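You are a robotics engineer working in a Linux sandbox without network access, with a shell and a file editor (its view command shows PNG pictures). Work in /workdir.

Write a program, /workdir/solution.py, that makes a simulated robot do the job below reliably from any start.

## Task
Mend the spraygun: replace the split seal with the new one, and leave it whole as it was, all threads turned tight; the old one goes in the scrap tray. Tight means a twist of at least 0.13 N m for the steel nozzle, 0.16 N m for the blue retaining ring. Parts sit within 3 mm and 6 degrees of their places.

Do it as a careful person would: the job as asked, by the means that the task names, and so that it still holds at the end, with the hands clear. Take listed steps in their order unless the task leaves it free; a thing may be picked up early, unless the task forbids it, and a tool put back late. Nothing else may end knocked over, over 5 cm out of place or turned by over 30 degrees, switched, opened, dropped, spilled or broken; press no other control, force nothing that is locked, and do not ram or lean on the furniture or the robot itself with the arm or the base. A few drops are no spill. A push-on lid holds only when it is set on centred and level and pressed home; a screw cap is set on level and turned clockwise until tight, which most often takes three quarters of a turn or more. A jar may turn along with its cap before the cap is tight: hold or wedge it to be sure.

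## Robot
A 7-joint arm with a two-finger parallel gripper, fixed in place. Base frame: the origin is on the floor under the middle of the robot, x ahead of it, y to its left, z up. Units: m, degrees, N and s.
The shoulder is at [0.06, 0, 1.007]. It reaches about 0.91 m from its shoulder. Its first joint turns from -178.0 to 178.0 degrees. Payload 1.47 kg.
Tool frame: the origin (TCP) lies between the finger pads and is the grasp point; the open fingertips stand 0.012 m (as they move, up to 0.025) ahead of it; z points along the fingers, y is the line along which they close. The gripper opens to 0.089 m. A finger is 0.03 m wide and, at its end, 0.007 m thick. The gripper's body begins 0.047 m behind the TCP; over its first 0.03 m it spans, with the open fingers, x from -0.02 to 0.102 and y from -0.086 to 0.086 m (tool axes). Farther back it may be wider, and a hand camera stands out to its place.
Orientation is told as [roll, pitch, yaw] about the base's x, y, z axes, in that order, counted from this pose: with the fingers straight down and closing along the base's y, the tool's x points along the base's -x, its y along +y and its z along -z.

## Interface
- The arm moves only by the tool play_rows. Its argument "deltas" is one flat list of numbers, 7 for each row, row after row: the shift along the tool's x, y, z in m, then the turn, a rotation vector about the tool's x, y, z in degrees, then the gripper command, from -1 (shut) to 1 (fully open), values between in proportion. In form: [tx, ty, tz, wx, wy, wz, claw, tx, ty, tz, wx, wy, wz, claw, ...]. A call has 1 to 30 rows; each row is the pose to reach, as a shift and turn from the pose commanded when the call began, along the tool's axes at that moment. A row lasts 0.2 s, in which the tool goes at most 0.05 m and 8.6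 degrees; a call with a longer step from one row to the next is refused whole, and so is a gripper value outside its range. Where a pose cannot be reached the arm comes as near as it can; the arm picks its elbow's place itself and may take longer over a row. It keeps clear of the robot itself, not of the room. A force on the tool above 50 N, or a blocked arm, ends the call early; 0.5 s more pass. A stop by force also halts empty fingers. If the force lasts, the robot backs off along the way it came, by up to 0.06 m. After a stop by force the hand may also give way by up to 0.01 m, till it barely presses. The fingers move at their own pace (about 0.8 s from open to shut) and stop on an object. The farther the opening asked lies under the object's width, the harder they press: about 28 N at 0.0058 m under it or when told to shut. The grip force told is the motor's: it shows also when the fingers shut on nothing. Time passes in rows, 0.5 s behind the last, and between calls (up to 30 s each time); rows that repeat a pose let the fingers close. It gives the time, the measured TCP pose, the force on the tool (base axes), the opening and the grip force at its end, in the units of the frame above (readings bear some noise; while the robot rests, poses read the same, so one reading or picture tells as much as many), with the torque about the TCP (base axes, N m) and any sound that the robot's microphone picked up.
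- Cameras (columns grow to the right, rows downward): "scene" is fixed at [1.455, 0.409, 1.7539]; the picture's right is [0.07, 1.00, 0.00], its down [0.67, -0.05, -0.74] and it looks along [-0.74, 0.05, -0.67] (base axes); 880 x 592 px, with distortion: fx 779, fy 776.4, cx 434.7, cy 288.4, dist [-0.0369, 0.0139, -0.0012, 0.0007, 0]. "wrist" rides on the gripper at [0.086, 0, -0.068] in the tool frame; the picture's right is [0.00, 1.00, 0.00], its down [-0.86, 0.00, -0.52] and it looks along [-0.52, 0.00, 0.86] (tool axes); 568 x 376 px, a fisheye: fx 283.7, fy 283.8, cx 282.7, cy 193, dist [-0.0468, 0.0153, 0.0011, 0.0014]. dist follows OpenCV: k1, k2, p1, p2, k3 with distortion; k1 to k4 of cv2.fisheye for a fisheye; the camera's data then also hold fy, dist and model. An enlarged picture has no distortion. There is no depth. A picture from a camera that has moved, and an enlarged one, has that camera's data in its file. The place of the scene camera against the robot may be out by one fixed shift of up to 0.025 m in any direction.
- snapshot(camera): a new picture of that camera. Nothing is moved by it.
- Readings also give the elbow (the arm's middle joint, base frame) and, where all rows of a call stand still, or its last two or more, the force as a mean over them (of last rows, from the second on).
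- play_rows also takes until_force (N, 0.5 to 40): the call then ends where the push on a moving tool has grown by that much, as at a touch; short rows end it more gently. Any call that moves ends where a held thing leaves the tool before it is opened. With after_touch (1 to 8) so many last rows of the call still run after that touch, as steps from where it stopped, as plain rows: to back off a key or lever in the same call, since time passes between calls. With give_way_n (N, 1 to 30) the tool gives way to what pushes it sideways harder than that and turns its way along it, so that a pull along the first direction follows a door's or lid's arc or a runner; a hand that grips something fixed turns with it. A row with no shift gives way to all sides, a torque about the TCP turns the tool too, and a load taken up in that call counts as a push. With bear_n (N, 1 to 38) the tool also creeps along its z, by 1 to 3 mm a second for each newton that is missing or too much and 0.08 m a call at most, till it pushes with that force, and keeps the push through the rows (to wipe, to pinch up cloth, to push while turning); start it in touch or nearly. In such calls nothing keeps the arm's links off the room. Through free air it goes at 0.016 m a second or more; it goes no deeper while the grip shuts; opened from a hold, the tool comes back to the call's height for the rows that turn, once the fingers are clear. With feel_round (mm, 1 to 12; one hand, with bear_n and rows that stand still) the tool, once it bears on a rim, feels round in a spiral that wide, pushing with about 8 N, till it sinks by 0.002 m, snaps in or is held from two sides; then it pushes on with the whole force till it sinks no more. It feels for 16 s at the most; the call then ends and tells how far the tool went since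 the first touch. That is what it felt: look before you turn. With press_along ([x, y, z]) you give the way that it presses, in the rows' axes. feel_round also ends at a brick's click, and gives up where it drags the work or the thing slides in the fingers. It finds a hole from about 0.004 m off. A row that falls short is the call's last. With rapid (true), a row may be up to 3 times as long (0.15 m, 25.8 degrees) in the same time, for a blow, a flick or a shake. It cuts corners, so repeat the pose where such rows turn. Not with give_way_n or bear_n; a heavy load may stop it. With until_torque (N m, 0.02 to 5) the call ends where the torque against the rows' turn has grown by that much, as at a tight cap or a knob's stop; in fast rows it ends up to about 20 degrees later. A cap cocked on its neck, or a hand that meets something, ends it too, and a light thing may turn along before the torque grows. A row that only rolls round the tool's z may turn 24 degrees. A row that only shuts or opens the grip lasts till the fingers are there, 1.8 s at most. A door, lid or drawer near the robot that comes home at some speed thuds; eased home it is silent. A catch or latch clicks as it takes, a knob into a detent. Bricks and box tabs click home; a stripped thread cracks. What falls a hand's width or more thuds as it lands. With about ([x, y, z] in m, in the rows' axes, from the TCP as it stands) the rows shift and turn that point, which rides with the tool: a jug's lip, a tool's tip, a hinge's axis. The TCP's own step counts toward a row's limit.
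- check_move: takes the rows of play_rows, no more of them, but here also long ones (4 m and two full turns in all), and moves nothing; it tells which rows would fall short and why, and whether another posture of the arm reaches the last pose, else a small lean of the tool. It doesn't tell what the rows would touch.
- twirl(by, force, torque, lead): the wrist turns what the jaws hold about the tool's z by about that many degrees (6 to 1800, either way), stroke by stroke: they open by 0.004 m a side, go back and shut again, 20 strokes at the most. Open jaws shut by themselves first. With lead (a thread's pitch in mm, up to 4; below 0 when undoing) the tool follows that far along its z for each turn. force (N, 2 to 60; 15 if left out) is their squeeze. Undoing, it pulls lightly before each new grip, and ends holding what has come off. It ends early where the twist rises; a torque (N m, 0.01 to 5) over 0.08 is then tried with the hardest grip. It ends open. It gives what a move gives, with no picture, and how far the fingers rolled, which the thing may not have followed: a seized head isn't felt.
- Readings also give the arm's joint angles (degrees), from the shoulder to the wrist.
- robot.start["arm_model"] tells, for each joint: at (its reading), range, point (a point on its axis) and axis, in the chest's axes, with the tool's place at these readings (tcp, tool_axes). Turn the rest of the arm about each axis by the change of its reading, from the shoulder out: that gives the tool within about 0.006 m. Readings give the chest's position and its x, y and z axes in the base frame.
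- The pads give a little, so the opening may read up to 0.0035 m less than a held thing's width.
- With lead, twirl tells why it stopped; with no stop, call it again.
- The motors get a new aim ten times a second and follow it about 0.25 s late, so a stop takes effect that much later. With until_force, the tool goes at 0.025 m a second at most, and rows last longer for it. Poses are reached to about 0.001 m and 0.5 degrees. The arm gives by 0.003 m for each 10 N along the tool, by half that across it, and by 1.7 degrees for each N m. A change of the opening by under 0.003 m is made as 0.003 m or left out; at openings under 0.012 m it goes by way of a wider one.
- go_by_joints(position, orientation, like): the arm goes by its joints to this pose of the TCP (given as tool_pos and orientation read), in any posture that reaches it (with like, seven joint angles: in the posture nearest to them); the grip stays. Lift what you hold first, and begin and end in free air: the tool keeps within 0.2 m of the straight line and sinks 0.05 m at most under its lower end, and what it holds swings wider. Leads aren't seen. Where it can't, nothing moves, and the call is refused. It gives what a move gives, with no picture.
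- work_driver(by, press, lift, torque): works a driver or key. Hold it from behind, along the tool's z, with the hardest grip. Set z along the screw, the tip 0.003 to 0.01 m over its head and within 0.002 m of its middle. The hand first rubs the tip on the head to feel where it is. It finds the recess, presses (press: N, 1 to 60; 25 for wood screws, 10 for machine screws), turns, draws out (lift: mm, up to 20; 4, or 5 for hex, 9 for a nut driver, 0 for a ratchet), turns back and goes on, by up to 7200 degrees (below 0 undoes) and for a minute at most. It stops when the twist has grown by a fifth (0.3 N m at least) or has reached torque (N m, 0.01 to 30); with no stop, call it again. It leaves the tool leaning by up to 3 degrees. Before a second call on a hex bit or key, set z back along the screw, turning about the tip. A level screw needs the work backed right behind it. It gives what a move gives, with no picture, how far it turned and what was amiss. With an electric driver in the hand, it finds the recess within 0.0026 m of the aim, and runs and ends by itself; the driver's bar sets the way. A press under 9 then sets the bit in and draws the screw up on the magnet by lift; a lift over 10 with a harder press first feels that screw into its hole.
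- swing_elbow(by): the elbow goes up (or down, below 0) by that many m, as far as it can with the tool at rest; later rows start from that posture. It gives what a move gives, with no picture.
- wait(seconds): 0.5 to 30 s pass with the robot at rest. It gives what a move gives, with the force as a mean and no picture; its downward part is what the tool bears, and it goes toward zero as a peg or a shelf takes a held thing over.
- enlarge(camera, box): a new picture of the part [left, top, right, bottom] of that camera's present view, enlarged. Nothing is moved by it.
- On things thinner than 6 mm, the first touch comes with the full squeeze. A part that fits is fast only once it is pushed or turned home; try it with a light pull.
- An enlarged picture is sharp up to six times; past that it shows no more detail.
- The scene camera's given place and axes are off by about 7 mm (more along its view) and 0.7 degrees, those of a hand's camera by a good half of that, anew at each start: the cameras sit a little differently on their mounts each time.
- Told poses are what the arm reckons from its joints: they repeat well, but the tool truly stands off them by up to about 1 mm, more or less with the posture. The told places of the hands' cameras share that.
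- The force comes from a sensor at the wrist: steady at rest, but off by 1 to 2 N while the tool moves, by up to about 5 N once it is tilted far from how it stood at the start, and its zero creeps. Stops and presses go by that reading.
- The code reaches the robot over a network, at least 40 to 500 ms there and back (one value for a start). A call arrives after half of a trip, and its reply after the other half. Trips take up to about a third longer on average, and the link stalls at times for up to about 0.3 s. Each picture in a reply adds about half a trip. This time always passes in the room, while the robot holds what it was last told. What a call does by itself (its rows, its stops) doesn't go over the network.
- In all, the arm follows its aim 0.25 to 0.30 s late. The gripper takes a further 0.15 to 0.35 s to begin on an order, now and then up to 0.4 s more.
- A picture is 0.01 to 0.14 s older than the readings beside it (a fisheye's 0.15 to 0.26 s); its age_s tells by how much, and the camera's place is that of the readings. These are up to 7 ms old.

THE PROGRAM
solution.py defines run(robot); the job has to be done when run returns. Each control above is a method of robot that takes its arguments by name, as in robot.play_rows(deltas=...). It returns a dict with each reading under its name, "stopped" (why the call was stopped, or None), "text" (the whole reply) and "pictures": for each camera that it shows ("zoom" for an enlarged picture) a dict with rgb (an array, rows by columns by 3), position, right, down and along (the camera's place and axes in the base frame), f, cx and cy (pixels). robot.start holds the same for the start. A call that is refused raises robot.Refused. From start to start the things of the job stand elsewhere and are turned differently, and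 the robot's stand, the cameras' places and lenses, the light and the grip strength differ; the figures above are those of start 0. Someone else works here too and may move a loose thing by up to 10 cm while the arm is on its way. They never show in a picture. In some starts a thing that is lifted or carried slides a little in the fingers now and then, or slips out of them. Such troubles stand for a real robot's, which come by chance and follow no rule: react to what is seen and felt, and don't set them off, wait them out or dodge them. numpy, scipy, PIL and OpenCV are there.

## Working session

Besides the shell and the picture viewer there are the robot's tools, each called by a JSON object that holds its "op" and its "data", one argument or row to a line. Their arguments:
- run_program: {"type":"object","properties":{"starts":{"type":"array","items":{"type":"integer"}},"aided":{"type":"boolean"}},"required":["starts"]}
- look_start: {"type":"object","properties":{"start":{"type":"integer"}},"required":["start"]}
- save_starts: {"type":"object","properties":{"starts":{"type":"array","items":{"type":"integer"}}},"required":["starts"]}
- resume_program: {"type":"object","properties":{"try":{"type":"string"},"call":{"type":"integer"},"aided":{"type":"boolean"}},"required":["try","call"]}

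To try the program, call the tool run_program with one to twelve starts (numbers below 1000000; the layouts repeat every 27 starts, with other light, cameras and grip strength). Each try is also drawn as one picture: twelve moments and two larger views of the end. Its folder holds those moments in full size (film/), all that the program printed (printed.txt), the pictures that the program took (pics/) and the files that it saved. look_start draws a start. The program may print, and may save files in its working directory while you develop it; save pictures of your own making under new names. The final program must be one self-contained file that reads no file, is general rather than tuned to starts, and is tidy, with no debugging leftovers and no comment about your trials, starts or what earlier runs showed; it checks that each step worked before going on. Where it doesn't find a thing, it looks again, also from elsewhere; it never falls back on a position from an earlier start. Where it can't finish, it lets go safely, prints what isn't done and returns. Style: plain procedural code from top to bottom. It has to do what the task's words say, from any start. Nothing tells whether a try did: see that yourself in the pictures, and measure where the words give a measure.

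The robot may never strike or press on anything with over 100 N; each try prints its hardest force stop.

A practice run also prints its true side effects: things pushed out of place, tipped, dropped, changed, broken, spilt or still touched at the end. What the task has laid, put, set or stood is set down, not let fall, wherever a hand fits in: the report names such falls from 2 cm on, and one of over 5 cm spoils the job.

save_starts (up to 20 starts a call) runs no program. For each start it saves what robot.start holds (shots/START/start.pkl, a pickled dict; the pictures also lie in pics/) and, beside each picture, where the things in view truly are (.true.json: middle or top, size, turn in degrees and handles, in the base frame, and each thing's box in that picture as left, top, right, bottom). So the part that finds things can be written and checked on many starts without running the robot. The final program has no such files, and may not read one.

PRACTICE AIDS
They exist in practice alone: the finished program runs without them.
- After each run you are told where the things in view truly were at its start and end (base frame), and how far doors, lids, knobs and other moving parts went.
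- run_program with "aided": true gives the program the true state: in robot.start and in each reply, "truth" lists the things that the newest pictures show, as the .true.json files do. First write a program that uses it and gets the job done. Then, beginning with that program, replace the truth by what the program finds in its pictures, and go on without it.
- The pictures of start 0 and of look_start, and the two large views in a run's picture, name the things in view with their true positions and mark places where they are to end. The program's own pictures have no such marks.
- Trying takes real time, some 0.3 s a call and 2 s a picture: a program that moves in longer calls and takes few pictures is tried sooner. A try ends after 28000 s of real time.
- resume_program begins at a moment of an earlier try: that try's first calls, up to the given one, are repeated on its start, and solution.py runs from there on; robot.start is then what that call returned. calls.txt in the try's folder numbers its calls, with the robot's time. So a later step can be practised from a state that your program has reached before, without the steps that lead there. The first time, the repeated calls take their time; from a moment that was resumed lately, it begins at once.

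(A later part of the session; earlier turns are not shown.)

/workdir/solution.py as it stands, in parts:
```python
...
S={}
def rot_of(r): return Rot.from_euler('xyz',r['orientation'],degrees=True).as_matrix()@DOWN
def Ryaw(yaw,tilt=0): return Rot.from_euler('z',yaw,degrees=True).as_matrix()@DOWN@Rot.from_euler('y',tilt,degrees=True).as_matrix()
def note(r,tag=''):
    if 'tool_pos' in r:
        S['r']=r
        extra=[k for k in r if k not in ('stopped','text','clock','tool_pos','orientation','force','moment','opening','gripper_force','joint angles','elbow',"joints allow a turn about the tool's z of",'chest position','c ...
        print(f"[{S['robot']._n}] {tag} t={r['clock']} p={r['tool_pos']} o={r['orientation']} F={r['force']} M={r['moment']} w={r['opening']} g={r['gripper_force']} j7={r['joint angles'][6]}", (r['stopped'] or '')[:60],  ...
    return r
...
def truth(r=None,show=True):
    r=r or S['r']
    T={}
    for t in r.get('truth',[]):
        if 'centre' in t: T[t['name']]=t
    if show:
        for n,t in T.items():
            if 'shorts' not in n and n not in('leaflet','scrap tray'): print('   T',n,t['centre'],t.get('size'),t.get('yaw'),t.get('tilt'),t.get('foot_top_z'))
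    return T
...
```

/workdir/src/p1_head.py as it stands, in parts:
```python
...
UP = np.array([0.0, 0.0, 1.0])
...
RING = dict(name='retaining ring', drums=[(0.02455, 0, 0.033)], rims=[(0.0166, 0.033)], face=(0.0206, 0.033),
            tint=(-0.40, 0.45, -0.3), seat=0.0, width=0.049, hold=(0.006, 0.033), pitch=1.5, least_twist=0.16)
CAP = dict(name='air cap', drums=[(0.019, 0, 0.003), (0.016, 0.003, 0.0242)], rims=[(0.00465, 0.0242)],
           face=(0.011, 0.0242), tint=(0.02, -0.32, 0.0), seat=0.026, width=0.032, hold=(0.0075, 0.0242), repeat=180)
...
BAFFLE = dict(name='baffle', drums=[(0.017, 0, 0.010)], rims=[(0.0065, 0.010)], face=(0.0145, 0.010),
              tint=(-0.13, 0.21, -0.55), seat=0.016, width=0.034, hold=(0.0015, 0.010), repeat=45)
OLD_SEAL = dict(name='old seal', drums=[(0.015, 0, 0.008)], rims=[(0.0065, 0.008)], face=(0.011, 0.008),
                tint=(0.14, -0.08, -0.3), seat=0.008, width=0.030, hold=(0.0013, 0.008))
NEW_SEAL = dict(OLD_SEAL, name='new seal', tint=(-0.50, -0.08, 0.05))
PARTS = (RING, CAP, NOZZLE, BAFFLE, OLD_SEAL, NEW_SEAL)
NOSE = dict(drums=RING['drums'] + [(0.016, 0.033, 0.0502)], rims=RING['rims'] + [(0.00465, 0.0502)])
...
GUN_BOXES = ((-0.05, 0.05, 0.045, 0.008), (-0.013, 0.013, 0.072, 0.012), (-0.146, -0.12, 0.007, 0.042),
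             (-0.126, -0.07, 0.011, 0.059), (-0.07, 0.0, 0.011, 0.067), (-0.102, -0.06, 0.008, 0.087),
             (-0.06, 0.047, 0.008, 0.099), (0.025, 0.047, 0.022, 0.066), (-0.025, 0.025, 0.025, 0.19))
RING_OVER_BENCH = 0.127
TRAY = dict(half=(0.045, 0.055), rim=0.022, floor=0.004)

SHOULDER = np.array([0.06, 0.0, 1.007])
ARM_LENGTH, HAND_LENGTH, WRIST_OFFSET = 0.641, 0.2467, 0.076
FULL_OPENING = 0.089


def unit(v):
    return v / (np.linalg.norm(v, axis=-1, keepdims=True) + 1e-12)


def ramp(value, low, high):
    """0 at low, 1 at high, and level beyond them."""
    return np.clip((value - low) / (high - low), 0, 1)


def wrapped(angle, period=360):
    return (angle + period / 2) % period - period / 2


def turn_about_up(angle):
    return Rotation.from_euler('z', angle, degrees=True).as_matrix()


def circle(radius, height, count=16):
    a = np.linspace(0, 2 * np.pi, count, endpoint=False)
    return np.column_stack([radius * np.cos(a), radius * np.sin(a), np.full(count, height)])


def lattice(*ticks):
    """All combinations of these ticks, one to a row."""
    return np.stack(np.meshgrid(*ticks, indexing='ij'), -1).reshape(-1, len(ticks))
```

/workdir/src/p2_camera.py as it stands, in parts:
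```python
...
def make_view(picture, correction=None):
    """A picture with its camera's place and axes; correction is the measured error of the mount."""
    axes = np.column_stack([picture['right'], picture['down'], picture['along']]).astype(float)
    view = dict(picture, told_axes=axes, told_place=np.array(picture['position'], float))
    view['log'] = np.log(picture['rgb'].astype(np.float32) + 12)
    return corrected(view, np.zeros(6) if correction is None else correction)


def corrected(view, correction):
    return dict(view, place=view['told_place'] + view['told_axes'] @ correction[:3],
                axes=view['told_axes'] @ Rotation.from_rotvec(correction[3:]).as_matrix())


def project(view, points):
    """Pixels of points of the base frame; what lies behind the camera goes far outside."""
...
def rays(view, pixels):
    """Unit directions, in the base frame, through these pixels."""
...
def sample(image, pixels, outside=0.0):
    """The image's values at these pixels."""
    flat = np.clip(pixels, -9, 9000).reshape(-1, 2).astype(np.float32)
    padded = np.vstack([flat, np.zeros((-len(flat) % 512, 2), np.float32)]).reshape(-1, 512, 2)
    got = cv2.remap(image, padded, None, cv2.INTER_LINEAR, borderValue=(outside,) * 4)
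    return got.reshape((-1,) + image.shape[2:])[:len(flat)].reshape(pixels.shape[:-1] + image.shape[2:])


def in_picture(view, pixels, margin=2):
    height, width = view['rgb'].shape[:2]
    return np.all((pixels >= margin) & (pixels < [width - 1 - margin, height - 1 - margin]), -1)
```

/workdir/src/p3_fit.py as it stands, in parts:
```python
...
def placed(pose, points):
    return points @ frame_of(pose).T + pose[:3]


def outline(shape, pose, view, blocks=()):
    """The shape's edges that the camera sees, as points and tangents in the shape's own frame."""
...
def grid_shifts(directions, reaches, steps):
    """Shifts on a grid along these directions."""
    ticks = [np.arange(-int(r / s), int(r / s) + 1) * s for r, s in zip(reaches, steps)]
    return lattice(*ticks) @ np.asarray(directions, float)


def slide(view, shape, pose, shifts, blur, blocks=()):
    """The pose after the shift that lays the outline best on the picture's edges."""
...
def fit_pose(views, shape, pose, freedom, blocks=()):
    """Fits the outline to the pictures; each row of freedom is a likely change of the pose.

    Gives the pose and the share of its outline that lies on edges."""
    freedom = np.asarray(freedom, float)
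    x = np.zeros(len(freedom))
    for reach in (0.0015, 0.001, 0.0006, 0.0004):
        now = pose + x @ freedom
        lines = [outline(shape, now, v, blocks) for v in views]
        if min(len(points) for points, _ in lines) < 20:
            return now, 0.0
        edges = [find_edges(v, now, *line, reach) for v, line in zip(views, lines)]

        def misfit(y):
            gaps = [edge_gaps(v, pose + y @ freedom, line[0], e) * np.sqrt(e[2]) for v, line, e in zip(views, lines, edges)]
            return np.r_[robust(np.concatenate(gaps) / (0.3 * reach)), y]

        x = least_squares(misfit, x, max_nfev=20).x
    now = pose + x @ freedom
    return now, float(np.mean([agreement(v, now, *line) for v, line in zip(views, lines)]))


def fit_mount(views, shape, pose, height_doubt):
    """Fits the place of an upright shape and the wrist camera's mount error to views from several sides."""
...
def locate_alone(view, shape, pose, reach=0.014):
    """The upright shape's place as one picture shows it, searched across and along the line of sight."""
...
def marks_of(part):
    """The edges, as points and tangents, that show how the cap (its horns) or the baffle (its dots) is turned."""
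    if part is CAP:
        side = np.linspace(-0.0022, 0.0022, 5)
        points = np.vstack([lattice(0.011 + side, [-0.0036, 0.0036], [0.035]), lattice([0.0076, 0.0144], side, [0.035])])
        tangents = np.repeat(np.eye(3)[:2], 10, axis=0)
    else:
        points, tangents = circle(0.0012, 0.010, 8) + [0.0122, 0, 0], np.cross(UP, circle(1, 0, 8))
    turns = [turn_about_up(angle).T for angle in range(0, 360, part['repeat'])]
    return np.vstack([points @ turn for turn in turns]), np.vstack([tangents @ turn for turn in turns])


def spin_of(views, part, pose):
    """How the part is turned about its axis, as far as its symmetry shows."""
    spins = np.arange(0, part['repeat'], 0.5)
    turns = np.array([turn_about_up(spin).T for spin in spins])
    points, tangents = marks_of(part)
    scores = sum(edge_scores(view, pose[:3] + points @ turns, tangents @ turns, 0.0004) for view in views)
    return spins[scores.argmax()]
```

```bash
cd /workdir; python3 - <<'E'
s=open('/workdir/src/p3_fit.py').read()
s=s.replace("""        side = np.linspace(-0.0022, 0.0022, 5)
        points = np.vstack([lattice(0.011 + side, [-0.0036, 0.0036], [0.035]), lattice([0.0076, 0.0144], side, [0.035])])
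""","""        side = np.linspace(-0.002, 0.002, 5)
        points = np.vstack([lattice(0.0105 + side, [-0.0036, 0.0036], [0.035]), lattice([0.0071, 0.0139], side, [0.035])])
""").replace("    return spins[scores.argmax()]","    return spins[ndimage.gaussian_filter1d(scores, 8, mode='wrap').argmax()]")
open('/workdir/src/p3_fit.py','w').write(s)
s=open('/workdir/src/p1_head.py').read()
s=s.replace("""FULL_OPENING = 0.089
""","""FULL_OPENING = 0.089
TRAVEL_HEIGHT = 0.108
CELL, LEVEL, MAP_CELLS, TALL = 0.0025, 0.005, 289, 0.3


class Trouble(Exception):
    \"\"\"The job cannot go on.\"\"\"


class Slip(Exception):
    \"\"\"The part has left the fingers.\"\"\"
""")
open('/workdir/src/p1_head.py','w').write(s)
E
cat > src/p4_colour.py <<'E'
# ---------------------------------------------------------------- colours

def tints(view, points):
    """Red and blue against green, and brightness, where these points show; not a number outside the picture."""
    pixels = project(view, points)
    red, green, blue = np.moveaxis(sample(cv2.GaussianBlur(view['log'], (0, 0), 0.7), pixels), -1, 0)
    values = np.stack([red - green, blue - green, green], -1)
    return np.where((in_picture(view, pixels) & (green > 2.7))[..., None], values, np.nan)


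def nose_scores(view, places):
    """How much each place looks like the foot of a blue ring with a brass cap on it, from 0 to 1."""
    front = unit((view['place'] - places) * [1, 1, 0])
    basis = np.stack([front, np.cross(UP, front), np.tile(UP, (len(places), 1))], 1)
    near = circle(1, 0)[[12, 13, 14, 15, 0, 1, 2, 3, 4]]
    ring = np.vstack([near * 0.021 + 0.031 * UP, near[2:7:2] * 0.023 + 0.02 * UP])
    cap = circle(0.011, 0.049, 8)
    beside = np.vstack([lattice([0], [-0.031, 0.031], [0.01, 0.022, 0.034]), [0.026, 0, -0.012]])
    seen = np.nan_to_num(tints(view, places[:, None] + np.vstack([ring, cap, beside]) @ basis))
    on_ring, on_cap, outside = np.split(seen[..., 1] - seen[..., 0], [len(ring), len(ring) + len(cap)], axis=1)
    level, cast = on_ring.mean(1, keepdims=True), np.median(view['log'][..., 2] - view['log'][..., 0])
    return (ramp(on_ring - cast, 0.1, 0.5).mean(1) * ramp(level - on_cap, 0.3, 1.0).mean(1)
            * ramp(level - outside, 0.0, 0.35).mean(1))


def nose_candidates(view):
    """Places within the arm's reach where the picture may show the gun's nose, the likeliest first."""
    blueness = cv2.GaussianBlur(view['log'][..., 2] - view['log'][..., 0], (0, 0), 1)
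    rows, columns = np.nonzero(blueness[::2, ::2] > np.median(blueness) + 0.25)
    if not len(rows):
        return []
    sights = rays(view, 2 * np.column_stack([columns, rows]))
    best, places = np.zeros(len(sights)), np.zeros((len(sights), 3))
    for far in np.geomspace(0.15, 2.2, 34):
        feet = view['place'] + sights * far + unit(sights * [1, 1, 0]) * 0.021 - 0.025 * UP
        within = np.flatnonzero(reach_to_spare(feet + 0.1 * UP, -UP) > -0.08)
        if len(within):
            scores = nose_scores(view, feet[within])
            better = scores > best[within]
            best[within[better]], places[within[better]] = scores[better], feet[within[better]]
    return [places[i] for i in peaks(sights, best, 0.2, 0.07)]


def peaks(points, scores, least, apart, most=3):
    """The indices of the best points that lie this far apart."""
    found = []
    while len(found) < most and scores.max() > least:
        found.append(scores.argmax())
        scores = np.where(np.linalg.norm(points - points[found[-1]], axis=1) < apart, 0, scores)
    return found


def against_bench(view, points):
    return tints(view, points) - view['bench']


def likeness(seen, tint):
    """1 where a tint against the bench is this one, 0 where it is the bench's or some other."""
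    scale = np.array([1, 1, 0.3])
    own = np.linalg.norm((seen - tint) * scale, axis=-1)
    plain = np.linalg.norm(seen * scale, axis=-1)
    return np.nan_to_num(ramp(plain - own, -0.03, 0.08) * ramp(own / np.linalg.norm(tint * scale), 1.1, 0.65))


def wood_likeness(seen):
    return ramp(np.hypot(seen[..., 0], seen[..., 1]), 0.14, 0.08) * ramp(np.abs(seen[..., 2]), 0.7, 0.5)


def face_likeness(view, part, pose):
    """How much of the part's top face, in this pose, has the part's colour."""
    return likeness(against_bench(view, placed(pose, circle(*part['face'], 32))), np.array(part['tint'])).mean()


def ring_mean(image, radius):
    """The mean of a map of the bench along a circle about each cell."""
    ticks = np.arange(-20, 21) * CELL
    kernel = ramp(np.abs(np.hypot(*np.meshgrid(ticks, ticks)) - radius), CELL, 0)
    return cv2.filter2D(image, -1, kernel / kernel.sum())


def part_scores(job, view, part):
    """How much the part seems to stand on each cell of the bench, from 0 to 1."""
    radius, height = part['face']
    like = likeness(against_bench(view, job.cells + height * UP), np.array(part['tint']))
    return ring_mean(like, radius) * (1 - ring_mean(like, part['drums'][-1][0] + 0.006 + 0.25 * height)) * job.bench


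def find_tray(job, views):
    """The red tray's middle and heading, or None if these views do not show all of it."""
    red = np.max([likeness(against_bench(v, job.cells + TRAY['rim'] * UP), np.array(TRAY['tint'])) for v in views], 0)
    labels, count = ndimage.label(ndimage.binary_opening((red > 0.5) & job.bench, iterations=2))
    for label in range(1, count + 1):
        middle, sides, angle = cv2.minAreaRect((job.cells[labels == label][:, :2] * 1000).astype(np.float32))
        if np.abs(np.sort(sides) / 2000 - TRAY['half']).max() < 0.011:
            return np.r_[np.array(middle) / 1000, job.cells[0, 0, 2]], angle + (90 if sides[0] > sides[1] else 0)
    return None


def gun_heading(job, views):
    """The direction that points away from the gun's handle."""
    along = np.linspace(0.04, 0.12, 17)[:, None]
    handle = along * [-1, 0, -0.11] + [0, 0, 0.066]
    trigger = along[:12] * [-1, 0, -0.2] + [0, 0, 0.098]
    edge = np.vstack([lattice([-1, 1], np.linspace(-0.9, 0.9, 8), [1]), lattice([-0.9, -0.7, -0.5, 0.5, 0.7, 0.9], [-1, 1], [1])])
    solid = np.vstack([handle, trigger, edge * [0.047, 0.042, 0.007]])
    headings = np.arange(0, 360, 1.0)
    turns = np.array([turn_about_up(heading).T for heading in headings])
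    scores = 0
    for view in views:
        inside, outside = (np.nan_to_num(wood_likeness(against_bench(view, job.gun - RING_OVER_BENCH * UP + points @ turns)), nan=0.5)
                           for points in (solid, edge * [0.054, 0.049, 0.004]))
        scores = scores + outside.sum(1) - inside.sum(1)
    return headings[ndimage.gaussian_filter1d(scores, 2, mode='wrap').argmax()]
E
sed -i "s/TRAY = dict(half=(0.045, 0.055), rim=0.022, floor=0.004)/TRAY = dict(half=(0.045, 0.055), rim=0.022, floor=0.004, tint=(0.47, 0.15, -0.4))/" src/p1_head.py
cat > src/p5_arm.py <<'E'
# ---------------------------------------------------------------- the arm

def tool_axes(yaw, lean=0.0):
    """The fingers point down, or lean by so much toward the camera's side."""
    return turn_about_up(yaw) @ np.diag([-1.0, 1, -1]) @ Rotation.from_euler('y', lean, degrees=True).as_matrix()


def fingertip_reach(opening):
    """How far the fingertips stand ahead of the TCP."""
    return np.interp(opening, [0, 0.023, 0.035, 0.05, 0.07, 0.089], [0.0243, 0.0252, 0.0246, 0.0229, 0.0186, 0.0123])


def reach_to_spare(places, along):
    """How much of the arm's length is left with the TCP at these places and the fingers pointing along."""
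    flange = places - HAND_LENGTH * along - SHOULDER
    outward = unit(flange - (flange * along).sum(-1, keepdims=True) * along)
    return ARM_LENGTH - np.linalg.norm(flange - WRIST_OFFSET * outward, axis=-1)


def within_reach(place, along=-UP):
    """This place, drawn in toward the robot as far as needed."""
    while reach_to_spare(place, along) < 0 and np.linalg.norm((place - SHOULDER)[:2]) > 0.3:
        place = place - 0.002 * unit((place - SHOULDER) * [1, 1, 0])
    return place


def azimuth(places):
    return np.degrees(np.arctan2(places[..., 1] - SHOULDER[1], places[..., 0] - SHOULDER[0]))


def take_reading(job, reply, trust=1.0):
    """Notes a reading, and draws the pose believed to be commanded toward it by this share."""
    job.reading = reply
    job.at = np.array(reply['tool_pos'])
    job.axes = Rotation.from_euler('xyz', reply['orientation'], degrees=True).as_matrix() @ tool_axes(0)
    job.aim = job.aim + trust * (job.at - job.aim)
    off = Rotation.from_matrix(job.aim_axes.T @ job.axes).as_rotvec()
    job.aim_axes = job.aim_axes @ Rotation.from_rotvec(trust * off).as_matrix()
    by_wrist = job.neutral - reply['joint angles'][6]
    job.yaw = by_wrist + wrapped(reply['orientation'][2] - by_wrist)
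    dbg_reading(job, reply)  # DBG


def play(job, rows, **options):
    """Plays rows of a shift and a turn with the present grip, and tells whether they ran to their end."""
    deltas = np.column_stack([rows, np.full(len(rows), job.claw)])
    reply = job.robot.play_rows(deltas=deltas.ravel().tolist(), **options)
    through = not reply['stopped'] and 'out of reach' not in reply['text']
    job.aim = job.aim + job.aim_axes @ rows[-1, :3]
    job.aim_axes = job.aim_axes @ Rotation.from_rotvec(rows[-1, 3:], degrees=True).as_matrix()
    small = np.linalg.norm(rows[-1, :3]) < 0.04 and np.linalg.norm(rows[-1, 3:]) < 20
    take_reading(job, reply, 1.0 if not through or 'bear_n' in options else 0.3 if small else 0.7)
    if job.hold and not grips(job, job.hold.part):
        job.hold = None
        raise Slip
    return through


def grips(job, part):
    return -0.004 < job.reading['opening'] - part['width'] < 0.0025


def move(job, place, axes=None, step=0.03, **options):
    """Goes to this pose in a straight line, and tells whether it got there without a stop."""
    axes = job.aim_axes if axes is None else axes
    while True:
        turn = Rotation.from_matrix(job.aim_axes.T @ axes).as_rotvec(degrees=True)
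        way = np.r_[(place - job.aim) @ job.aim_axes, turn]
        count = int(np.ceil(max(np.linalg.norm(way[:3]) / step, np.linalg.norm(turn) / 7, 1)))
        shares = np.minimum(np.arange(1, min(count + 1, 30) + 1) / count, 1)
        through = play(job, shares[:, None] * way, **options)
        if not through or count <= 30:
            return through


def travel(job, place, axes=None):
    """Goes through free air."""
    if not move(job, place, axes) and np.linalg.norm(job.at - place) > 0.012:
        raise Trouble('the arm was held up on its way')


def roll_to(job, yaw):
    """Turns the upright tool about its own axis."""
    while abs(yaw - job.yaw) > 10:
        by = np.clip(job.yaw - yaw, -170, 170)
        count = int(np.ceil(abs(by) / 20))
        if not play(job, np.minimum(np.arange(1, count + 2) / count, 1)[:, None] * [0, 0, 0, 0, 0, by]):
            raise Trouble('the wrist was held up')


def open_to(job, opening):
    job.hold, job.claw = None, min(2 * opening / FULL_OPENING - 1, 1)
    play(job, np.zeros((1, 6)))


def close_on(job, part):
    """Shuts the fingers and tells whether they have this part's width between them."""
    job.claw = -1
    play(job, np.zeros((1, 6)))
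    play(job, np.zeros((2, 6)))
    return grips(job, part)


def rise(job):
    """Goes straight up to where the hand and what it holds clear the gun."""
    height = job.gun[2] + TRAVEL_HEIGHT
    if job.aim[2] < height - 0.004:
        travel(job, within_reach(np.r_[job.aim[:2], height], job.aim_axes[:, 2]))


def go_over(job, place, yaw, lean=0.0):
    """Goes to the travelling height over this place; wide turns are made over the gun, where there is room."""
    rise(job)
    over_gun = job.gun + TRAVEL_HEIGHT * UP
    if abs(yaw - job.yaw) > 20 or np.linalg.norm((place - job.aim)[:2]) > 0.06:
        if np.linalg.norm(over_gun - job.aim) > 0.005 or job.axes[2, 2] > -0.9995:
            travel(job, over_gun, tool_axes(job.yaw))
        roll_to(job, yaw)
    travel(job, np.r_[place[:2], over_gun[2]], tool_axes(yaw, lean))


def feel_down(job, height, force=4.0, step=0.0015):
    """Lowers the tool gently to this height, and tells whether it met something on the way."""
    return not move(job, np.r_[job.aim[:2], height], step=step, until_force=force)


# ---------------------------------------------------------------- taking pictures

def wrist_view(job, picture):
    """A view of the wrist camera, with the bench's tint in it once the bench is known."""
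    view = make_view(picture, job.correction)
    if job.wood is not None:
        seen = np.nan_to_num(tints(view, job.cells[job.bare][::5]), nan=9)
        seen = seen[np.linalg.norm(seen[:, :2] - job.wood[:2], axis=1) < 0.09]
        view['bench'] = np.median(seen, 0) if len(seen) > 15 else job.wood
    return view


def look(job):
    reply = job.robot.snapshot(camera='wrist')
    dbg_truth(job, reply)  # DBG
    return wrist_view(job, reply['pictures']['wrist'])


def look_closely(job, point, half):
    """An enlarged picture of what lies within this distance of a point."""
    lens = corrected(dict(job.lens, told_axes=job.axes @ job.lens['told_axes'],
                          told_place=job.at + job.axes @ job.lens['told_place']), job.correction)
    size = np.array(lens['rgb'].shape[1::-1])
    span = np.clip(half * lens['f'] / np.linalg.norm(point - lens['place']), 30, 150)
    middle = np.clip(project(lens, point), span, size - span)
    box = [int(edge) for edge in np.r_[middle - span, middle + span]]
    reply = job.robot.enlarge(camera='wrist', box=box)
    dbg_truth(job, reply)  # DBG
    return wrist_view(job, reply['pictures']['zoom'])
E
cat > src/p6_plan.py <<'E'
# ---------------------------------------------------------------- room for the hand

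def signed_distance(taken):
    """Each cell's distance from the taken cells, below zero among them."""
    outside, inside = (cv2.distanceTransform(mask.astype(np.uint8), cv2.DIST_L2, 5) for mask in (~taken, taken))
    return np.clip((outside - inside - 0.5) * CELL, -0.1, 0.1)


def cell_of(job, points):
    index = np.clip(np.rint((points - job.cells[0, 0])[..., :2] / CELL).astype(int), 0, MAP_CELLS - 1)
    return index[..., 0], index[..., 1]


def height_map(job, without=None):
    """How high things stand on the bench; whatever is not known by name counts as tall."""
    heights = np.where(job.clutter, TALL, 0.0)
    x, y, _ = np.moveaxis((job.cells - job.gun) @ turn_about_up(job.heading), -1, 0)
    for low, high, half, top in GUN_BOXES:
        heights = np.maximum(heights, top * ((x > low) & (x < high) & (np.abs(y) < half)))
    if job.tray:
        gap = (np.abs((job.cells - job.tray[0]) @ turn_about_up(job.tray[1]))[..., :2] - TRAY['half']).max(-1)
        heights = np.maximum(heights, TRAY['rim'] * ((gap > -0.006) & (gap < 0.001)))
    for part in PARTS:
        if part is not without and part['name'] in job.places:
            under = np.linalg.norm((job.cells - job.places[part['name']])[..., :2], axis=-1) < part['drums'][0][0]
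            heights = np.maximum(heights, under * (part['face'][1] + 0.012))
    return heights


def room_map(job, without=None):
    """For each level over the bench, the distance from whatever reaches up to it."""
    heights = height_map(job, without)
    return np.array([signed_distance(heights > max(level - 0.002, 0.001)) for level in np.arange(0, TALL, LEVEL)])


def hand_points(opening):
    """Points, in the tool's frame, on the faces with which the hand would come down on something."""
    tip, across = fingertip_reach(opening), np.linspace(-1, 1, 5)
    side = np.vstack([lattice(0.015 * across, opening / 2 + np.array([0, 0.007]), [tip]),
                      lattice(0.015 * across, opening / 2 + np.array([0.012, 0.017]), [tip - 0.007]),
                      lattice(0.02 * across, np.linspace(0.006, opening / 2 + 0.042, 6), [tip - 0.054]),
                      lattice(np.linspace(0.03, 0.104, 7), [0.01, 0.03], [-0.047]),
                      lattice(0.04 * across, np.linspace(0.007, 0.056, 5), [-0.077])])
    return np.vstack([side, side * [1, -1, 1]])


def room_for_hand(job, room, places, axes, opening):
    """The least distance between the hand or the wrist and other things, for each of these places of the TCP."""
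    points = places[:, None] + hand_points(opening) @ axes.T
    level = np.clip(((points[..., 2] - job.cells[0, 0, 2]) / LEVEL).astype(int), 0, len(room) - 1)
    wrist = places - HAND_LENGTH * axes[:, 2] + WRIST_OFFSET * unit((SHOULDER - places) * [1, 1, 0])
    return np.minimum(room[(level, *cell_of(job, points))].min(1), room[(-1, *cell_of(job, wrist))] - 0.055)


def workable(job, places, yaw, lean):
    """Whether the arm reaches these places, and the travelling height over them, with the tool turned so."""
    above = places * [1, 1, 0] + (job.gun[2] + TRAVEL_HEIGHT) * UP
    twist = wrapped(azimuth(places) - 180 - job.neutral) + job.neutral - yaw
    return (reach_to_spare(above, tool_axes(yaw, lean)[:, 2]) > 0) & (np.abs(twist) < 150)


def tool_place(hold, foot, yaw):
    """Where the TCP is when the part so held stands upright with its foot here."""
    return foot - tool_axes(yaw, hold.lean) @ hold.foot


def hold_for(part, lean=0.0, offset=0.0):
    """A way to hold a part: the tool's lean and the part's foot in the tool's frame; None if too shallow."""
    low, top = part['hold']
    height = max(low, 0.0013 + 0.015 * abs(np.sin(np.radians(lean))))
    if height - offset * np.tan(np.radians(lean)) > top - 0.0035:
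        return None
    fingertips = -offset * tool_axes(0)[:, 0] + height * UP
    foot = np.array([0, 0, fingertip_reach(part['width'])]) - fingertips @ tool_axes(0, lean)
    return SimpleNamespace(part=part, foot=foot, lean=lean, offset=offset)


def plan_grasp(job, part):
    """The hold, yaw and opening that leave the hand most room at this part; a plain hold if that will do."""
    room, foot, options = room_map(job, part), job.places[part['name']], []
    holds = [hold_for(part, lean, offset) for lean in (0, -8, 8, -16, 16) for offset in (0, -0.004, 0.004, -0.008, 0.008)]
    for hold in filter(None, holds):
        for yaw in job.neutral + np.arange(-150, 151, 7.5):
            place = tool_place(hold, foot, yaw)[None]
            if workable(job, place, yaw, hold.lean)[0]:
                for slack, cost in ((0.016, 0), (0.009, 0.002)):
                    clear = room_for_hand(job, room, place, tool_axes(yaw, hold.lean), part['width'] + slack)[0]
                    cost += 0.4 * abs(hold.offset) + 0.0004 * abs(hold.lean) + 1e-5 * abs(yaw - job.yaw)
                    options.append((min(clear, 0.005) + 0.25 * min(clear, 0.016) - cost, hold, yaw, part['width'] + slack))
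    if not options:
        raise Trouble(f"the {part['name']} lies out of reach")
    dbg(job, 'grasp', *max(options, key=lambda option: option[0]))  # DBG
    return max(options, key=lambda option: option[0])[1:]


def parking_merits(job, hold, feet, yaws):
    """How good each of these places is, with each of these yaws, for setting the held part down."""
    room, cells = room_map(job), cell_of(job, feet)
    around = room[0][cells] - hold.part['drums'][0][0]
    spread = [np.linalg.norm(feet - place, axis=1) - 0.03 for place in job.places.values()] + [around + 0.02]
    inside = signed_distance(~job.bench)[cells]
    merit = (np.minimum(around, 0.015) + 0.5 * np.minimum(np.min(spread, 0), 0.06) + np.minimum(inside, 0.05)
             + 0.2 * inside + 0.1 * np.minimum(reach_to_spare(feet + 0.22 * UP, -UP), 0.06)
             - 0.08 * np.linalg.norm((feet - job.gun)[:, :2], axis=1))
    usable = job.bare[cells] & (around > 0.005) & (inside > 0.035) & (np.linalg.norm(feet - job.tray[0], axis=1) > 0.07)
    merits = []
    for yaw in yaws:
        places = tool_place(hold, feet, yaw)
        clear = room_for_hand(job, room, places, tool_axes(yaw, hold.lean), hold.part['width'] + 0.016)
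        merits.append(np.where(usable & workable(job, places, yaw, hold.lean),
                               merit + 2 * np.minimum(clear, 0.008) + np.minimum(clear, 0.025) - 2e-5 * abs(yaw - job.yaw), -1))
    return np.array(merits)


def plan_parking(job, hold):
    """The best free place on the bench, and the yaw, for setting the held part down."""
    feet = job.cells[::4, ::4][job.bare[::4, ::4]]
    feet = feet[np.linalg.norm((feet - job.gun)[:, :2], axis=1) < 0.27]
    yaws = job.neutral + np.arange(-150, 151, 20.0)
    merits = parking_merits(job, hold, feet, yaws)
    yaw, spot = np.unravel_index(merits.argmax(), merits.shape)
    if merits.max() < 0:
        raise Trouble('there is no free place on the bench')
    dbg(job, 'parking', feet[spot], yaws[yaw], merits.max())  # DBG
    return feet[spot], yaws[yaw], merits.max()


def plan_tray_yaw(job, hold):
    room, yaws = room_map(job), job.neutral + np.arange(-150, 151, 7.5)
    merits = []
    for yaw in yaws:
        place = tool_place(hold, job.tray[0] + TRAY['floor'] * UP, yaw)[None]
        clear = room_for_hand(job, room, place, tool_axes(yaw, hold.lean), hold.part['width'] + 0.009)[0]
        merits.append(min(clear, 0.012) - 1e-5 * abs(yaw - job.yaw) if workable(job, place, yaw, hold.lean)[0] else -1)
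    dbg(job, 'tray yaw', yaws[np.argmax(merits)], max(merits))  # DBG
    return yaws[np.argmax(merits)]
E
cat > src/p7_survey.py <<'E'
# ---------------------------------------------------------------- finding the gun and what lies round it

def upright(foot):
    return np.r_[foot, 0, 0]


def find_gun(job):
    """Looks down from high up, first where the scene camera shows a likely nose, then all round."""
    hints = [azimuth(place) for place in nose_candidates(make_view(job.robot.start['pictures']['scene']))]
    for direction in hints + [30, 75, -15, -60, 120, -105]:
        outward = turn_about_up(direction)[:, 0]
        job.neutral = direction - 180
        take_reading(job, job.robot.go_by_joints(
            position=(SHOULDER + 0.45 * outward + 0.17 * UP).tolist(), orientation=[0, 0, float(wrapped(job.neutral))],
            like=[float(direction), 0, 0, 90, 0, 90, 0]))
        travel(job, SHOULDER + 0.54 * outward + 0.17 * UP, tool_axes(job.neutral, 25))
        for place in nose_candidates(look(job)):
            view = look_closely(job, place + 0.03 * UP, 0.07)
            pose, quality = locate_alone(view, NOSE, upright(place), 0.02)
            dbg_fit(job, 'nose', view, NOSE, pose, quality, place)  # DBG
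            if quality > 0.5 and nose_scores(view, pose[None, :3])[0] > 0.35:
                job.gun = pose[:3]
                job.neutral += wrapped(azimuth(job.gun) - direction)
                return
    raise Trouble('the spraygun was not found')


def measure_gun(job):
    """Measures the gun's place and the wrist camera's mount from several sides; gives the wide pictures taken."""
    travel(job, within_reach(job.gun + 0.22 * UP), tool_axes(job.neutral))
    wide, close = [], []
    for height, twist in ((0.14, -135), (0.14, -45), (0.14, 45), (0.14, 135), (0.095, 120), (0.095, 0), (0.095, -120)):
        place = within_reach(job.gun + height * UP)
        travel(job, place, tool_axes(job.yaw))
        roll_to(job, job.neutral + twist)
        if height > 0.1:
            wide.append(look(job))
        close.append(look_closely(job, job.gun + 0.033 * UP, 0.045))
        if len(close) == 1:
            job.gun = locate_alone(close[0], NOSE, upright(job.gun), 0.02)[0][:3]
    pose, job.correction, quality = fit_mount(close, NOSE, upright(job.gun), 0.02)
    dbg(job, 'mount', pose, job.correction, quality)  # DBG
    if quality < 0.5:
        raise Trouble('the nose of the gun could not be measured')
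    job.gun = pose[:3]
    ring_top = touch_ring(job)
    pose, job.correction, quality = fit_mount(close, NOSE, upright(np.r_[job.gun[:2], ring_top - 0.033]), 0.0002)
    dbg(job, 'mount', pose, job.correction, quality)  # DBG
    job.gun = pose[:3]
    job.spins[CAP['name']] = spin_of([corrected(view, job.correction) for view in close], CAP, home(job, CAP))
    return [corrected(view, job.correction) for view in wide]


def touch_ring(job):
    """The height of the ring's top, felt with the fingertips on both sides of the cap."""
    open_to(job, 0.039)
    level = job.gun[2] + 0.033 + fingertip_reach(job.reading['opening'])
    travel(job, np.r_[job.gun[:2], level + 0.02], tool_axes(job.yaw))
    for _ in range(2):
        if not feel_down(job, level - 0.02, 3.5, 0.001):
            raise Trouble('the ring is not where it was seen')
        touched = job.at[2]
        travel(job, np.r_[job.gun[:2], touched + 0.004])
    return touched - fingertip_reach(job.reading['opening'])


def home(job, part):
    """The part's pose when it sits in its place on the gun."""
    return upright(job.gun + part['seat'] * UP)


def map_bench(job, views):
    """Maps where the bench is, where it is bare, and where things stand that the job has no name for."""
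    ticks = (np.arange(MAP_CELLS) - MAP_CELLS // 2) * CELL
    job.cells = (job.gun + lattice(ticks, ticks, [-RING_OVER_BENCH])).reshape(MAP_CELLS, MAP_CELLS, 3)
    from_gun = np.linalg.norm((job.cells - job.gun)[..., :2], axis=-1)
    for view in views:
        view['bench'] = np.nanmedian(tints(view, job.cells[(from_gun > 0.07) & (from_gun < 0.15)]), 0)
    job.wood = np.median([view['bench'] for view in views], 0)
    wood = np.array([wood_likeness(against_bench(view, job.cells)) for view in views])
    labels, _ = ndimage.label(ndimage.binary_opening(np.nansum(wood, 0) > 0.4 * np.isfinite(wood).sum(0), iterations=2))
    job.bare = labels == 1 + np.bincount(labels[from_gun < 0.15], minlength=2)[1:].argmax()
    hull = cv2.convexHull(np.argwhere(job.bare)[:, ::-1].astype(np.int32))
    job.bench = cv2.fillConvexPoly(np.zeros(labels.shape, np.uint8), hull, 1) > 0
    job.heading = gun_heading(job, views)
    job.clutter = ndimage.binary_opening(job.bench & ~job.bare, iterations=6)
    job.tray = find_tray(job, views)
    x, y, _ = np.moveaxis((job.cells - job.gun) @ turn_about_up(job.heading), -1, 0)
    named = (x > -0.16) & (x < 0.06) & (np.abs(y) < 0.06)
    if job.tray:
        named |= (np.abs((job.cells - job.tray[0]) @ turn_about_up(job.tray[1]))[..., :2] - TRAY['half']).max(-1) < 0.01
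    job.clutter = ndimage.binary_opening(job.clutter & ~named, iterations=8)
    job.bare = job.bench & ~job.clutter
    dbg_map(job)  # DBG


def measure_on_bench(job, part, place, reach=0.008):
    """Looks closely at this place, notes where exactly the part stands, and tells whether it is there."""
    view = look_closely(job, place + 0.5 * part['face'][1] * UP, part['drums'][0][0] + 0.012 + reach)
    in_tray = job.tray and np.linalg.norm(place - job.tray[0]) < 0.05
    pose = upright(np.r_[place[:2], job.cells[0, 0, 2] + (TRAY['floor'] if in_tray else 0)])
    pose = slide(view, part, pose, grid_shifts(np.eye(3)[:2], (reach, reach), (0.0007, 0.0007)), 0.0005)
    pose, quality = fit_pose([view], part, pose, np.diag([0.003, 0.003, 0.0004, 0, 0])[:3])
    dbg_fit(job, 'bench ' + part['name'], view, part, pose, quality, place)  # DBG
    if quality < 0.45 or face_likeness(view, part, pose) < 0.3:
        return False
    job.places[part['name']] = pose[:3]
    if 'repeat' in part:
        job.lying_spin = spin_of([view], part, pose)
    return True


def spot(job, view, part):
    """Tells whether the wide view shows the part on the bench, and notes its place if that is new."""
    scores, cells = part_scores(job, view, part), job.cells.reshape(-1, 3)
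    known = job.places.get(part['name'])
    if known is not None and scores[np.linalg.norm((job.cells - known)[..., :2], axis=-1) < 0.005].max(initial=0) > 0.4:
        return True
    if known is not None:
        scores = scores * (np.linalg.norm(job.cells - known, axis=-1) < 0.14)
    return any(measure_on_bench(job, part, cells[i]) for i in peaks(cells, scores.ravel(), 0.35, 0.03))


def look_round(job):
    """Takes a wide picture and brings the places of the loose things in it up to date."""
    view = look(job)
    job.tray = find_tray(job, [view]) or job.tray
    for part in PARTS:
        if part['name'] in job.places:
            spot(job, view, part)


def lookouts(job):
    """Brings the camera to one view of the bench after another: from over the gun, then leaning out from there."""
    for lean in (0, -22):
        twists = (-135, -45, 45, 135) if job.yaw < job.neutral else (135, 45, -45, -135)
        for twist in twists:
            go_over(job, job.gun, job.neutral + twist)
            axes = tool_axes(job.neutral + twist, lean)
            travel(job, within_reach(job.gun + (0.14 if lean == 0 else 0.19) * UP, axes[:, 2]), axes)
            yield look(job)


def search(job, part):
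    """Finds a part that lies somewhere on the bench."""
    job.places.pop(part['name'], None)
    rise(job)
    open_to(job, FULL_OPENING)
    if not spot(job, look(job), part) and not any(spot(job, view, part) for view in lookouts(job)):
        raise Trouble(f"the {part['name']} was not found")


def search_tray(job):
    for view in lookouts(job):
        job.tray = find_tray(job, [view])
        if job.tray:
            return
    raise Trouble('the scrap tray was not found')


def height_on_gun(job, part):
    """Looks at the gun, and gives how far the part sits above its place, or None if it is not the topmost there."""
    if np.linalg.norm((job.aim - job.gun)[:2]) > 0.015:
        go_over(job, job.gun, np.clip(job.yaw, job.neutral - 150, job.neutral + 150))
    open_to(job, FULL_OPENING)
    travel(job, job.gun + 0.09 * UP, tool_axes(job.yaw))
    pose = home(job, part)
    view = look_closely(job, pose[:3] + part['face'][1] * UP, part['drums'][0][0] + 0.016)
    covering = 0.019 if part is RING else 0.009 if part in (BAFFLE, OLD_SEAL, NEW_SEAL) else 0
    blocks = [(job.gun + 0.04 * UP, np.eye(3), np.array([0.7 * covering, 0.7 * covering, 0.01 if part is RING else 0.0]))]
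    pose = slide(view, part, pose + [0, 0, 0.007, 0, 0], grid_shifts(np.eye(3), (0.0008, 0.0008, 0.0095), (0.0007,) * 3), 0.0005)
    pose, quality = fit_pose([view], part, pose, np.diag([0.0003, 0.0003, 0.003, 0, 0])[:3])
    dbg_fit(job, 'gun ' + part['name'], view, part, pose, quality, home(job, part)[:3])  # DBG
    if quality < 0.4 or face_likeness(view, part, pose) < 0.25:
        return None
    if 'repeat' in part:
        job.lying_spin = spin_of([view], part, pose)
    return pose[2] - home(job, part)[2]


def measure_in_hand(job):
    """Looks at the held part and notes how it sits between the fingers."""
    hold, opening = job.hold, job.reading['opening']
    across, ahead = job.axes[:, 1], unit(np.cross(job.axes[:, 1], -UP))
    tilt = job.axes @ tool_axes(0, hold.lean).T @ UP
    expected = np.r_[job.at + job.axes @ hold.foot, np.cross(UP, tilt)[:2]]
    view = look_closely(job, expected[:3] + 0.7 * hold.part['face'][1] * UP, hold.part['drums'][0][0] + 0.016)
    fingers = [(job.at + job.axes @ [0, side * (opening / 2 + 0.0095), fingertip_reach(opening) - 0.04], job.axes,
                np.array([0.015, 0.01, 0.04])) for side in (-1, 1)]
    freedom = [np.r_[0.002 * ahead, 0, 0], np.r_[0.002 * UP, 0, 0], np.r_[0.0003 * across, 0, 0], np.r_[0, 0, 0, 0.03 * across[:2]]]
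    pose = slide(view, hold.part, expected, grid_shifts([ahead, UP], (0.009, 0.009), (0.0006, 0.0006)), 0.0004, fingers)
    pose, quality = fit_pose([view], hold.part, pose, freedom, fingers)
    dbg_fit(job, 'hand ' + hold.part['name'], view, hold.part, pose, quality, expected[:3], fingers)  # DBG
    dbg(job, '   shift in tool', 1000 * ((pose[:3] - job.at) @ job.axes - hold.foot), 'lean', np.degrees((pose - expected)[3:] @ across[:2]))  # DBG
E
cat > src/p8_steps.py <<'E'
# ---------------------------------------------------------------- the job

def begin(robot):
    """What is known before the first move."""
    job = SimpleNamespace(robot=robot, aim=np.zeros(3), aim_axes=np.eye(3), neutral=0.0, claw=1.0, hold=None,
                          correction=np.zeros(6), gun=None, wood=None, tray=None, places={}, spins={})
    take_reading(job, robot.start)
    lens = make_view(robot.start['pictures']['wrist'])
    job.lens = dict(lens, told_axes=job.axes.T @ lens['told_axes'], told_place=(lens['told_place'] - job.at) @ job.axes)
    return job


def run(robot):
    job = begin(robot)
    find_gun(job)
    map_bench(job, measure_gun(job))
    dbg(job, 'gun', job.gun, job.heading, job.spins, job.tray)  # DBG
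    search(job, NEW_SEAL)
    plan_grasp(job, NEW_SEAL)
    for part in PARTS[:4]:
        job.places[part['name']] = plan_parking(job, hold_for(part))[0]
    plan_grasp(job, NEW_SEAL)
    plan_tray_yaw(job, hold_for(OLD_SEAL))
    dbg_map(job)
E
cat > src/z_dbg.py <<'E'


# ---- development helpers
import sys, time, pickle
np.set_printoptions(precision=4, suppress=True, linewidth=200)
DBG = SimpleNamespace(n=0, truth={})
def dbg(job, *a):
    a = [f"{x.part['name']} lean {x.lean:.1f} off {x.offset} foot {x.foot}" if isinstance(x, SimpleNamespace) else round(float(x), 4) if isinstance(x, float) else x for x in a]
    with open('log.txt', 'a') as f: print(f"[{getattr(job.robot, '_n', 0)}]", *a, file=f)
def dbg_reading(job, r):
    fr = sys._getframe(2); names = []
    while fr and len(names) < 4 and fr.f_code.co_name != 'run':
        if fr.f_code.co_name not in ('play', 'move'): names.append(fr.f_code.co_name)
        fr = fr.f_back
    extra = {k: r[k] for k in r if k not in ('stopped','text','clock','tool_pos','orientation','force','moment','opening','gripper_force','joint angles','elbow',"joints allow a turn about the tool's z of",'chest position','chest axes','truth','pictures','arm_model','mean force') and 'stopped' not in k}
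    dbg(job, '  .', '<'.join(names), f"t={r['clock']} p={r['tool_pos']} o={r['orientation']} F={r['force']} M={r['moment'][2]} w={r['opening']} g={r['gripper_force']} j7={r['joint angles'][6]}", (r['stopped'] or '')[:70], extra or '')
    dbg_truth(job, r)
def dbg_truth(job, r):
    for t in r.get('truth', []):
        if 'centre' in t:
            row = (t['centre'], t.get('yaw'), t.get('tilt'))
            if DBG.truth.get(t['name']) != row and 'shorts' not in t['name']: dbg(job, '      T', t['name'], *row, t.get('foot_top_z'))
            DBG.truth[t['name']] = row
def dbg_fit(job, tag, view, shape, pose, quality, expected, blocks=()):
    like = face_likeness(view, shape, pose) if 'bench' in view and 'face' in shape else nose_scores(view, pose[None, :3])[0]
    seen = np.nanmedian(against_bench(view, placed(pose, circle(*shape['face'], 32))), 0).round(2) if 'bench' in view and 'face' in shape else ''
    dbg(job, 'FIT', tag, pose, 'd', (1000 * (pose[:3] - expected)).round(1), 'q', round(quality, 2), 'like', round(float(like), 2), seen)
    im = view['rgb'][:, :, ::-1].copy()
    for u, v in project(view, placed(pose, outline(shape, pose, view, blocks)[0])): cv2.circle(im, (int(u * 16), int(v * 16)), 18, (0, 0, 255), -1, cv2.LINE_AA, 4)
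    cv2.imwrite(f"fit_{getattr(job.robot, '_n', 0):03d}_{tag.replace(' ', '_')}.jpg", im)
def dbg_map(job):
    h = height_map(job)
    im = np.zeros(h.shape + (3,), np.uint8); im[job.bench] = (60, 110, 160); im[h > 0] = (255, 255, 255); im[job.clutter] = (0, 0, 200)
    for n, p in job.places.items(): i, j = cell_of(job, p); cv2.putText(im, n[:3], (int(j), int(i)), 0, 0.35, (0, 255, 0))
    i, j = cell_of(job, job.gun + 0.3 * unit(SHOULDER - job.gun)); cv2.circle(im, (int(j), int(i)), 4, (255, 0, 0), -1)
    cv2.imwrite('map.png', im)
    pickle.dump({k: v for k, v in vars(job).items() if k not in ('robot', 'lens', 'reading', 'cells', 'hold')}, open('job.pkl', 'wb'))
E
cat > build.sh <<'E'
#!/bin/bash
cd /workdir
python3 - "$1" <<'P'
import glob,sys
s='\n\n'.join(open(f).read() for f in sorted(glob.glob('src/p*.py')))
if sys.argv[1]=='final': s=''.join(l for l in s.splitlines(True) if not l.rstrip().endswith('# DBG'))
else: s+=open('src/z_dbg.py').read()
open('solution.py','w').write(s); compile(s,'solution.py','exec'); print(len(s.splitlines()),'lines')
P
E
chmod +x build.sh; ./build.sh; python3 -m pyflakes solution.py 2>&1 | head
```

```text
1003 lines
python3.13: No module named pyflakes
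```

{"op": "run_program", "data": {
  "starts": [27,35],
  "aided": true
}}

```text
start 27: the program ran to its end; ended at 63 s after 40 calls; force stops 0; side effects: none; picture: runs/016_start27/film.png
truly, at the start (base frame, m): new seal middle [0.486, 0.574, 0.744], turned -114.0 degrees; brass air cap middle [0.368, 0.594, 0.911], turned -45.0 degrees; blue retaining ring middle [0.368, 0.594, 0.883], turned -45.0 degrees; scrap tray top [0.252, 0.492, 0.744], turned -77.0 degrees; scrap tray middle [0.252, 0.492, 0.751], turned -77.0 degrees
truly, at the end (base frame, m): new seal middle [0.486, 0.574, 0.744], turned -114.0 degrees; brass air cap middle [0.368, 0.594, 0.911], turned -45.0 degrees; blue retaining ring middle [0.368, 0.594, 0.883], turned -45.0 degrees; scrap tray top [0.252, 0.492, 0.744], turned -77.0 degrees; scrap tray middle [0.252, 0.492, 0.751], turned -77.0 degrees; folded white shorts middle [0.614, 0.837, 0.764], turned 136.0 degrees; folded white shorts middle [0.609, 0.851, 0.748], turned 134.0 degrees

start 35: the program ran to its end; ended at 61 s after 40 calls; force stops 0; side effects: none; picture: runs/016_start35/film.png
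truly, at the start (base frame, m): new seal middle [0.068, 0.671, 0.744], turned 32.0 degrees; brass air cap middle [0.191, 0.629, 0.911], turned -45.0 degrees; steel nozzle middle [0.191, 0.629, 0.905], turned -45.0 degrees; blue retaining ring middle [0.191, 0.629, 0.883], turned -45.0 degrees; scrap tray top [0.106, 0.519, 0.744], turned -29.0 degrees; leaflet middle [0.347, 0.3, 0.873], turned -49.0 degrees
truly, at the end (base frame, m): new seal middle [0.068, 0.671, 0.744], turned 32.0 degrees; brass air cap middle [0.191, 0.629, 0.911], turned -45.0 degrees; steel nozzle middle [0.191, 0.629, 0.905], turned -45.0 degrees; blue retaining ring middle [0.191, 0.629, 0.883], turned -45.0 degrees; scrap tray top [0.106, 0.519, 0.744], turned -29.0 degrees; scrap tray middle [0.106, 0.519, 0.751], turned -29.0 degrees; leaflet middle [0.347, 0.3, 0.873], turned -49.0 degrees; folded white shorts middle [0.437, 0.872, 0.764], turned 136.0 degrees; folded white shorts middle [0.432, 0.887, 0.748], turned 134.0 degrees
```

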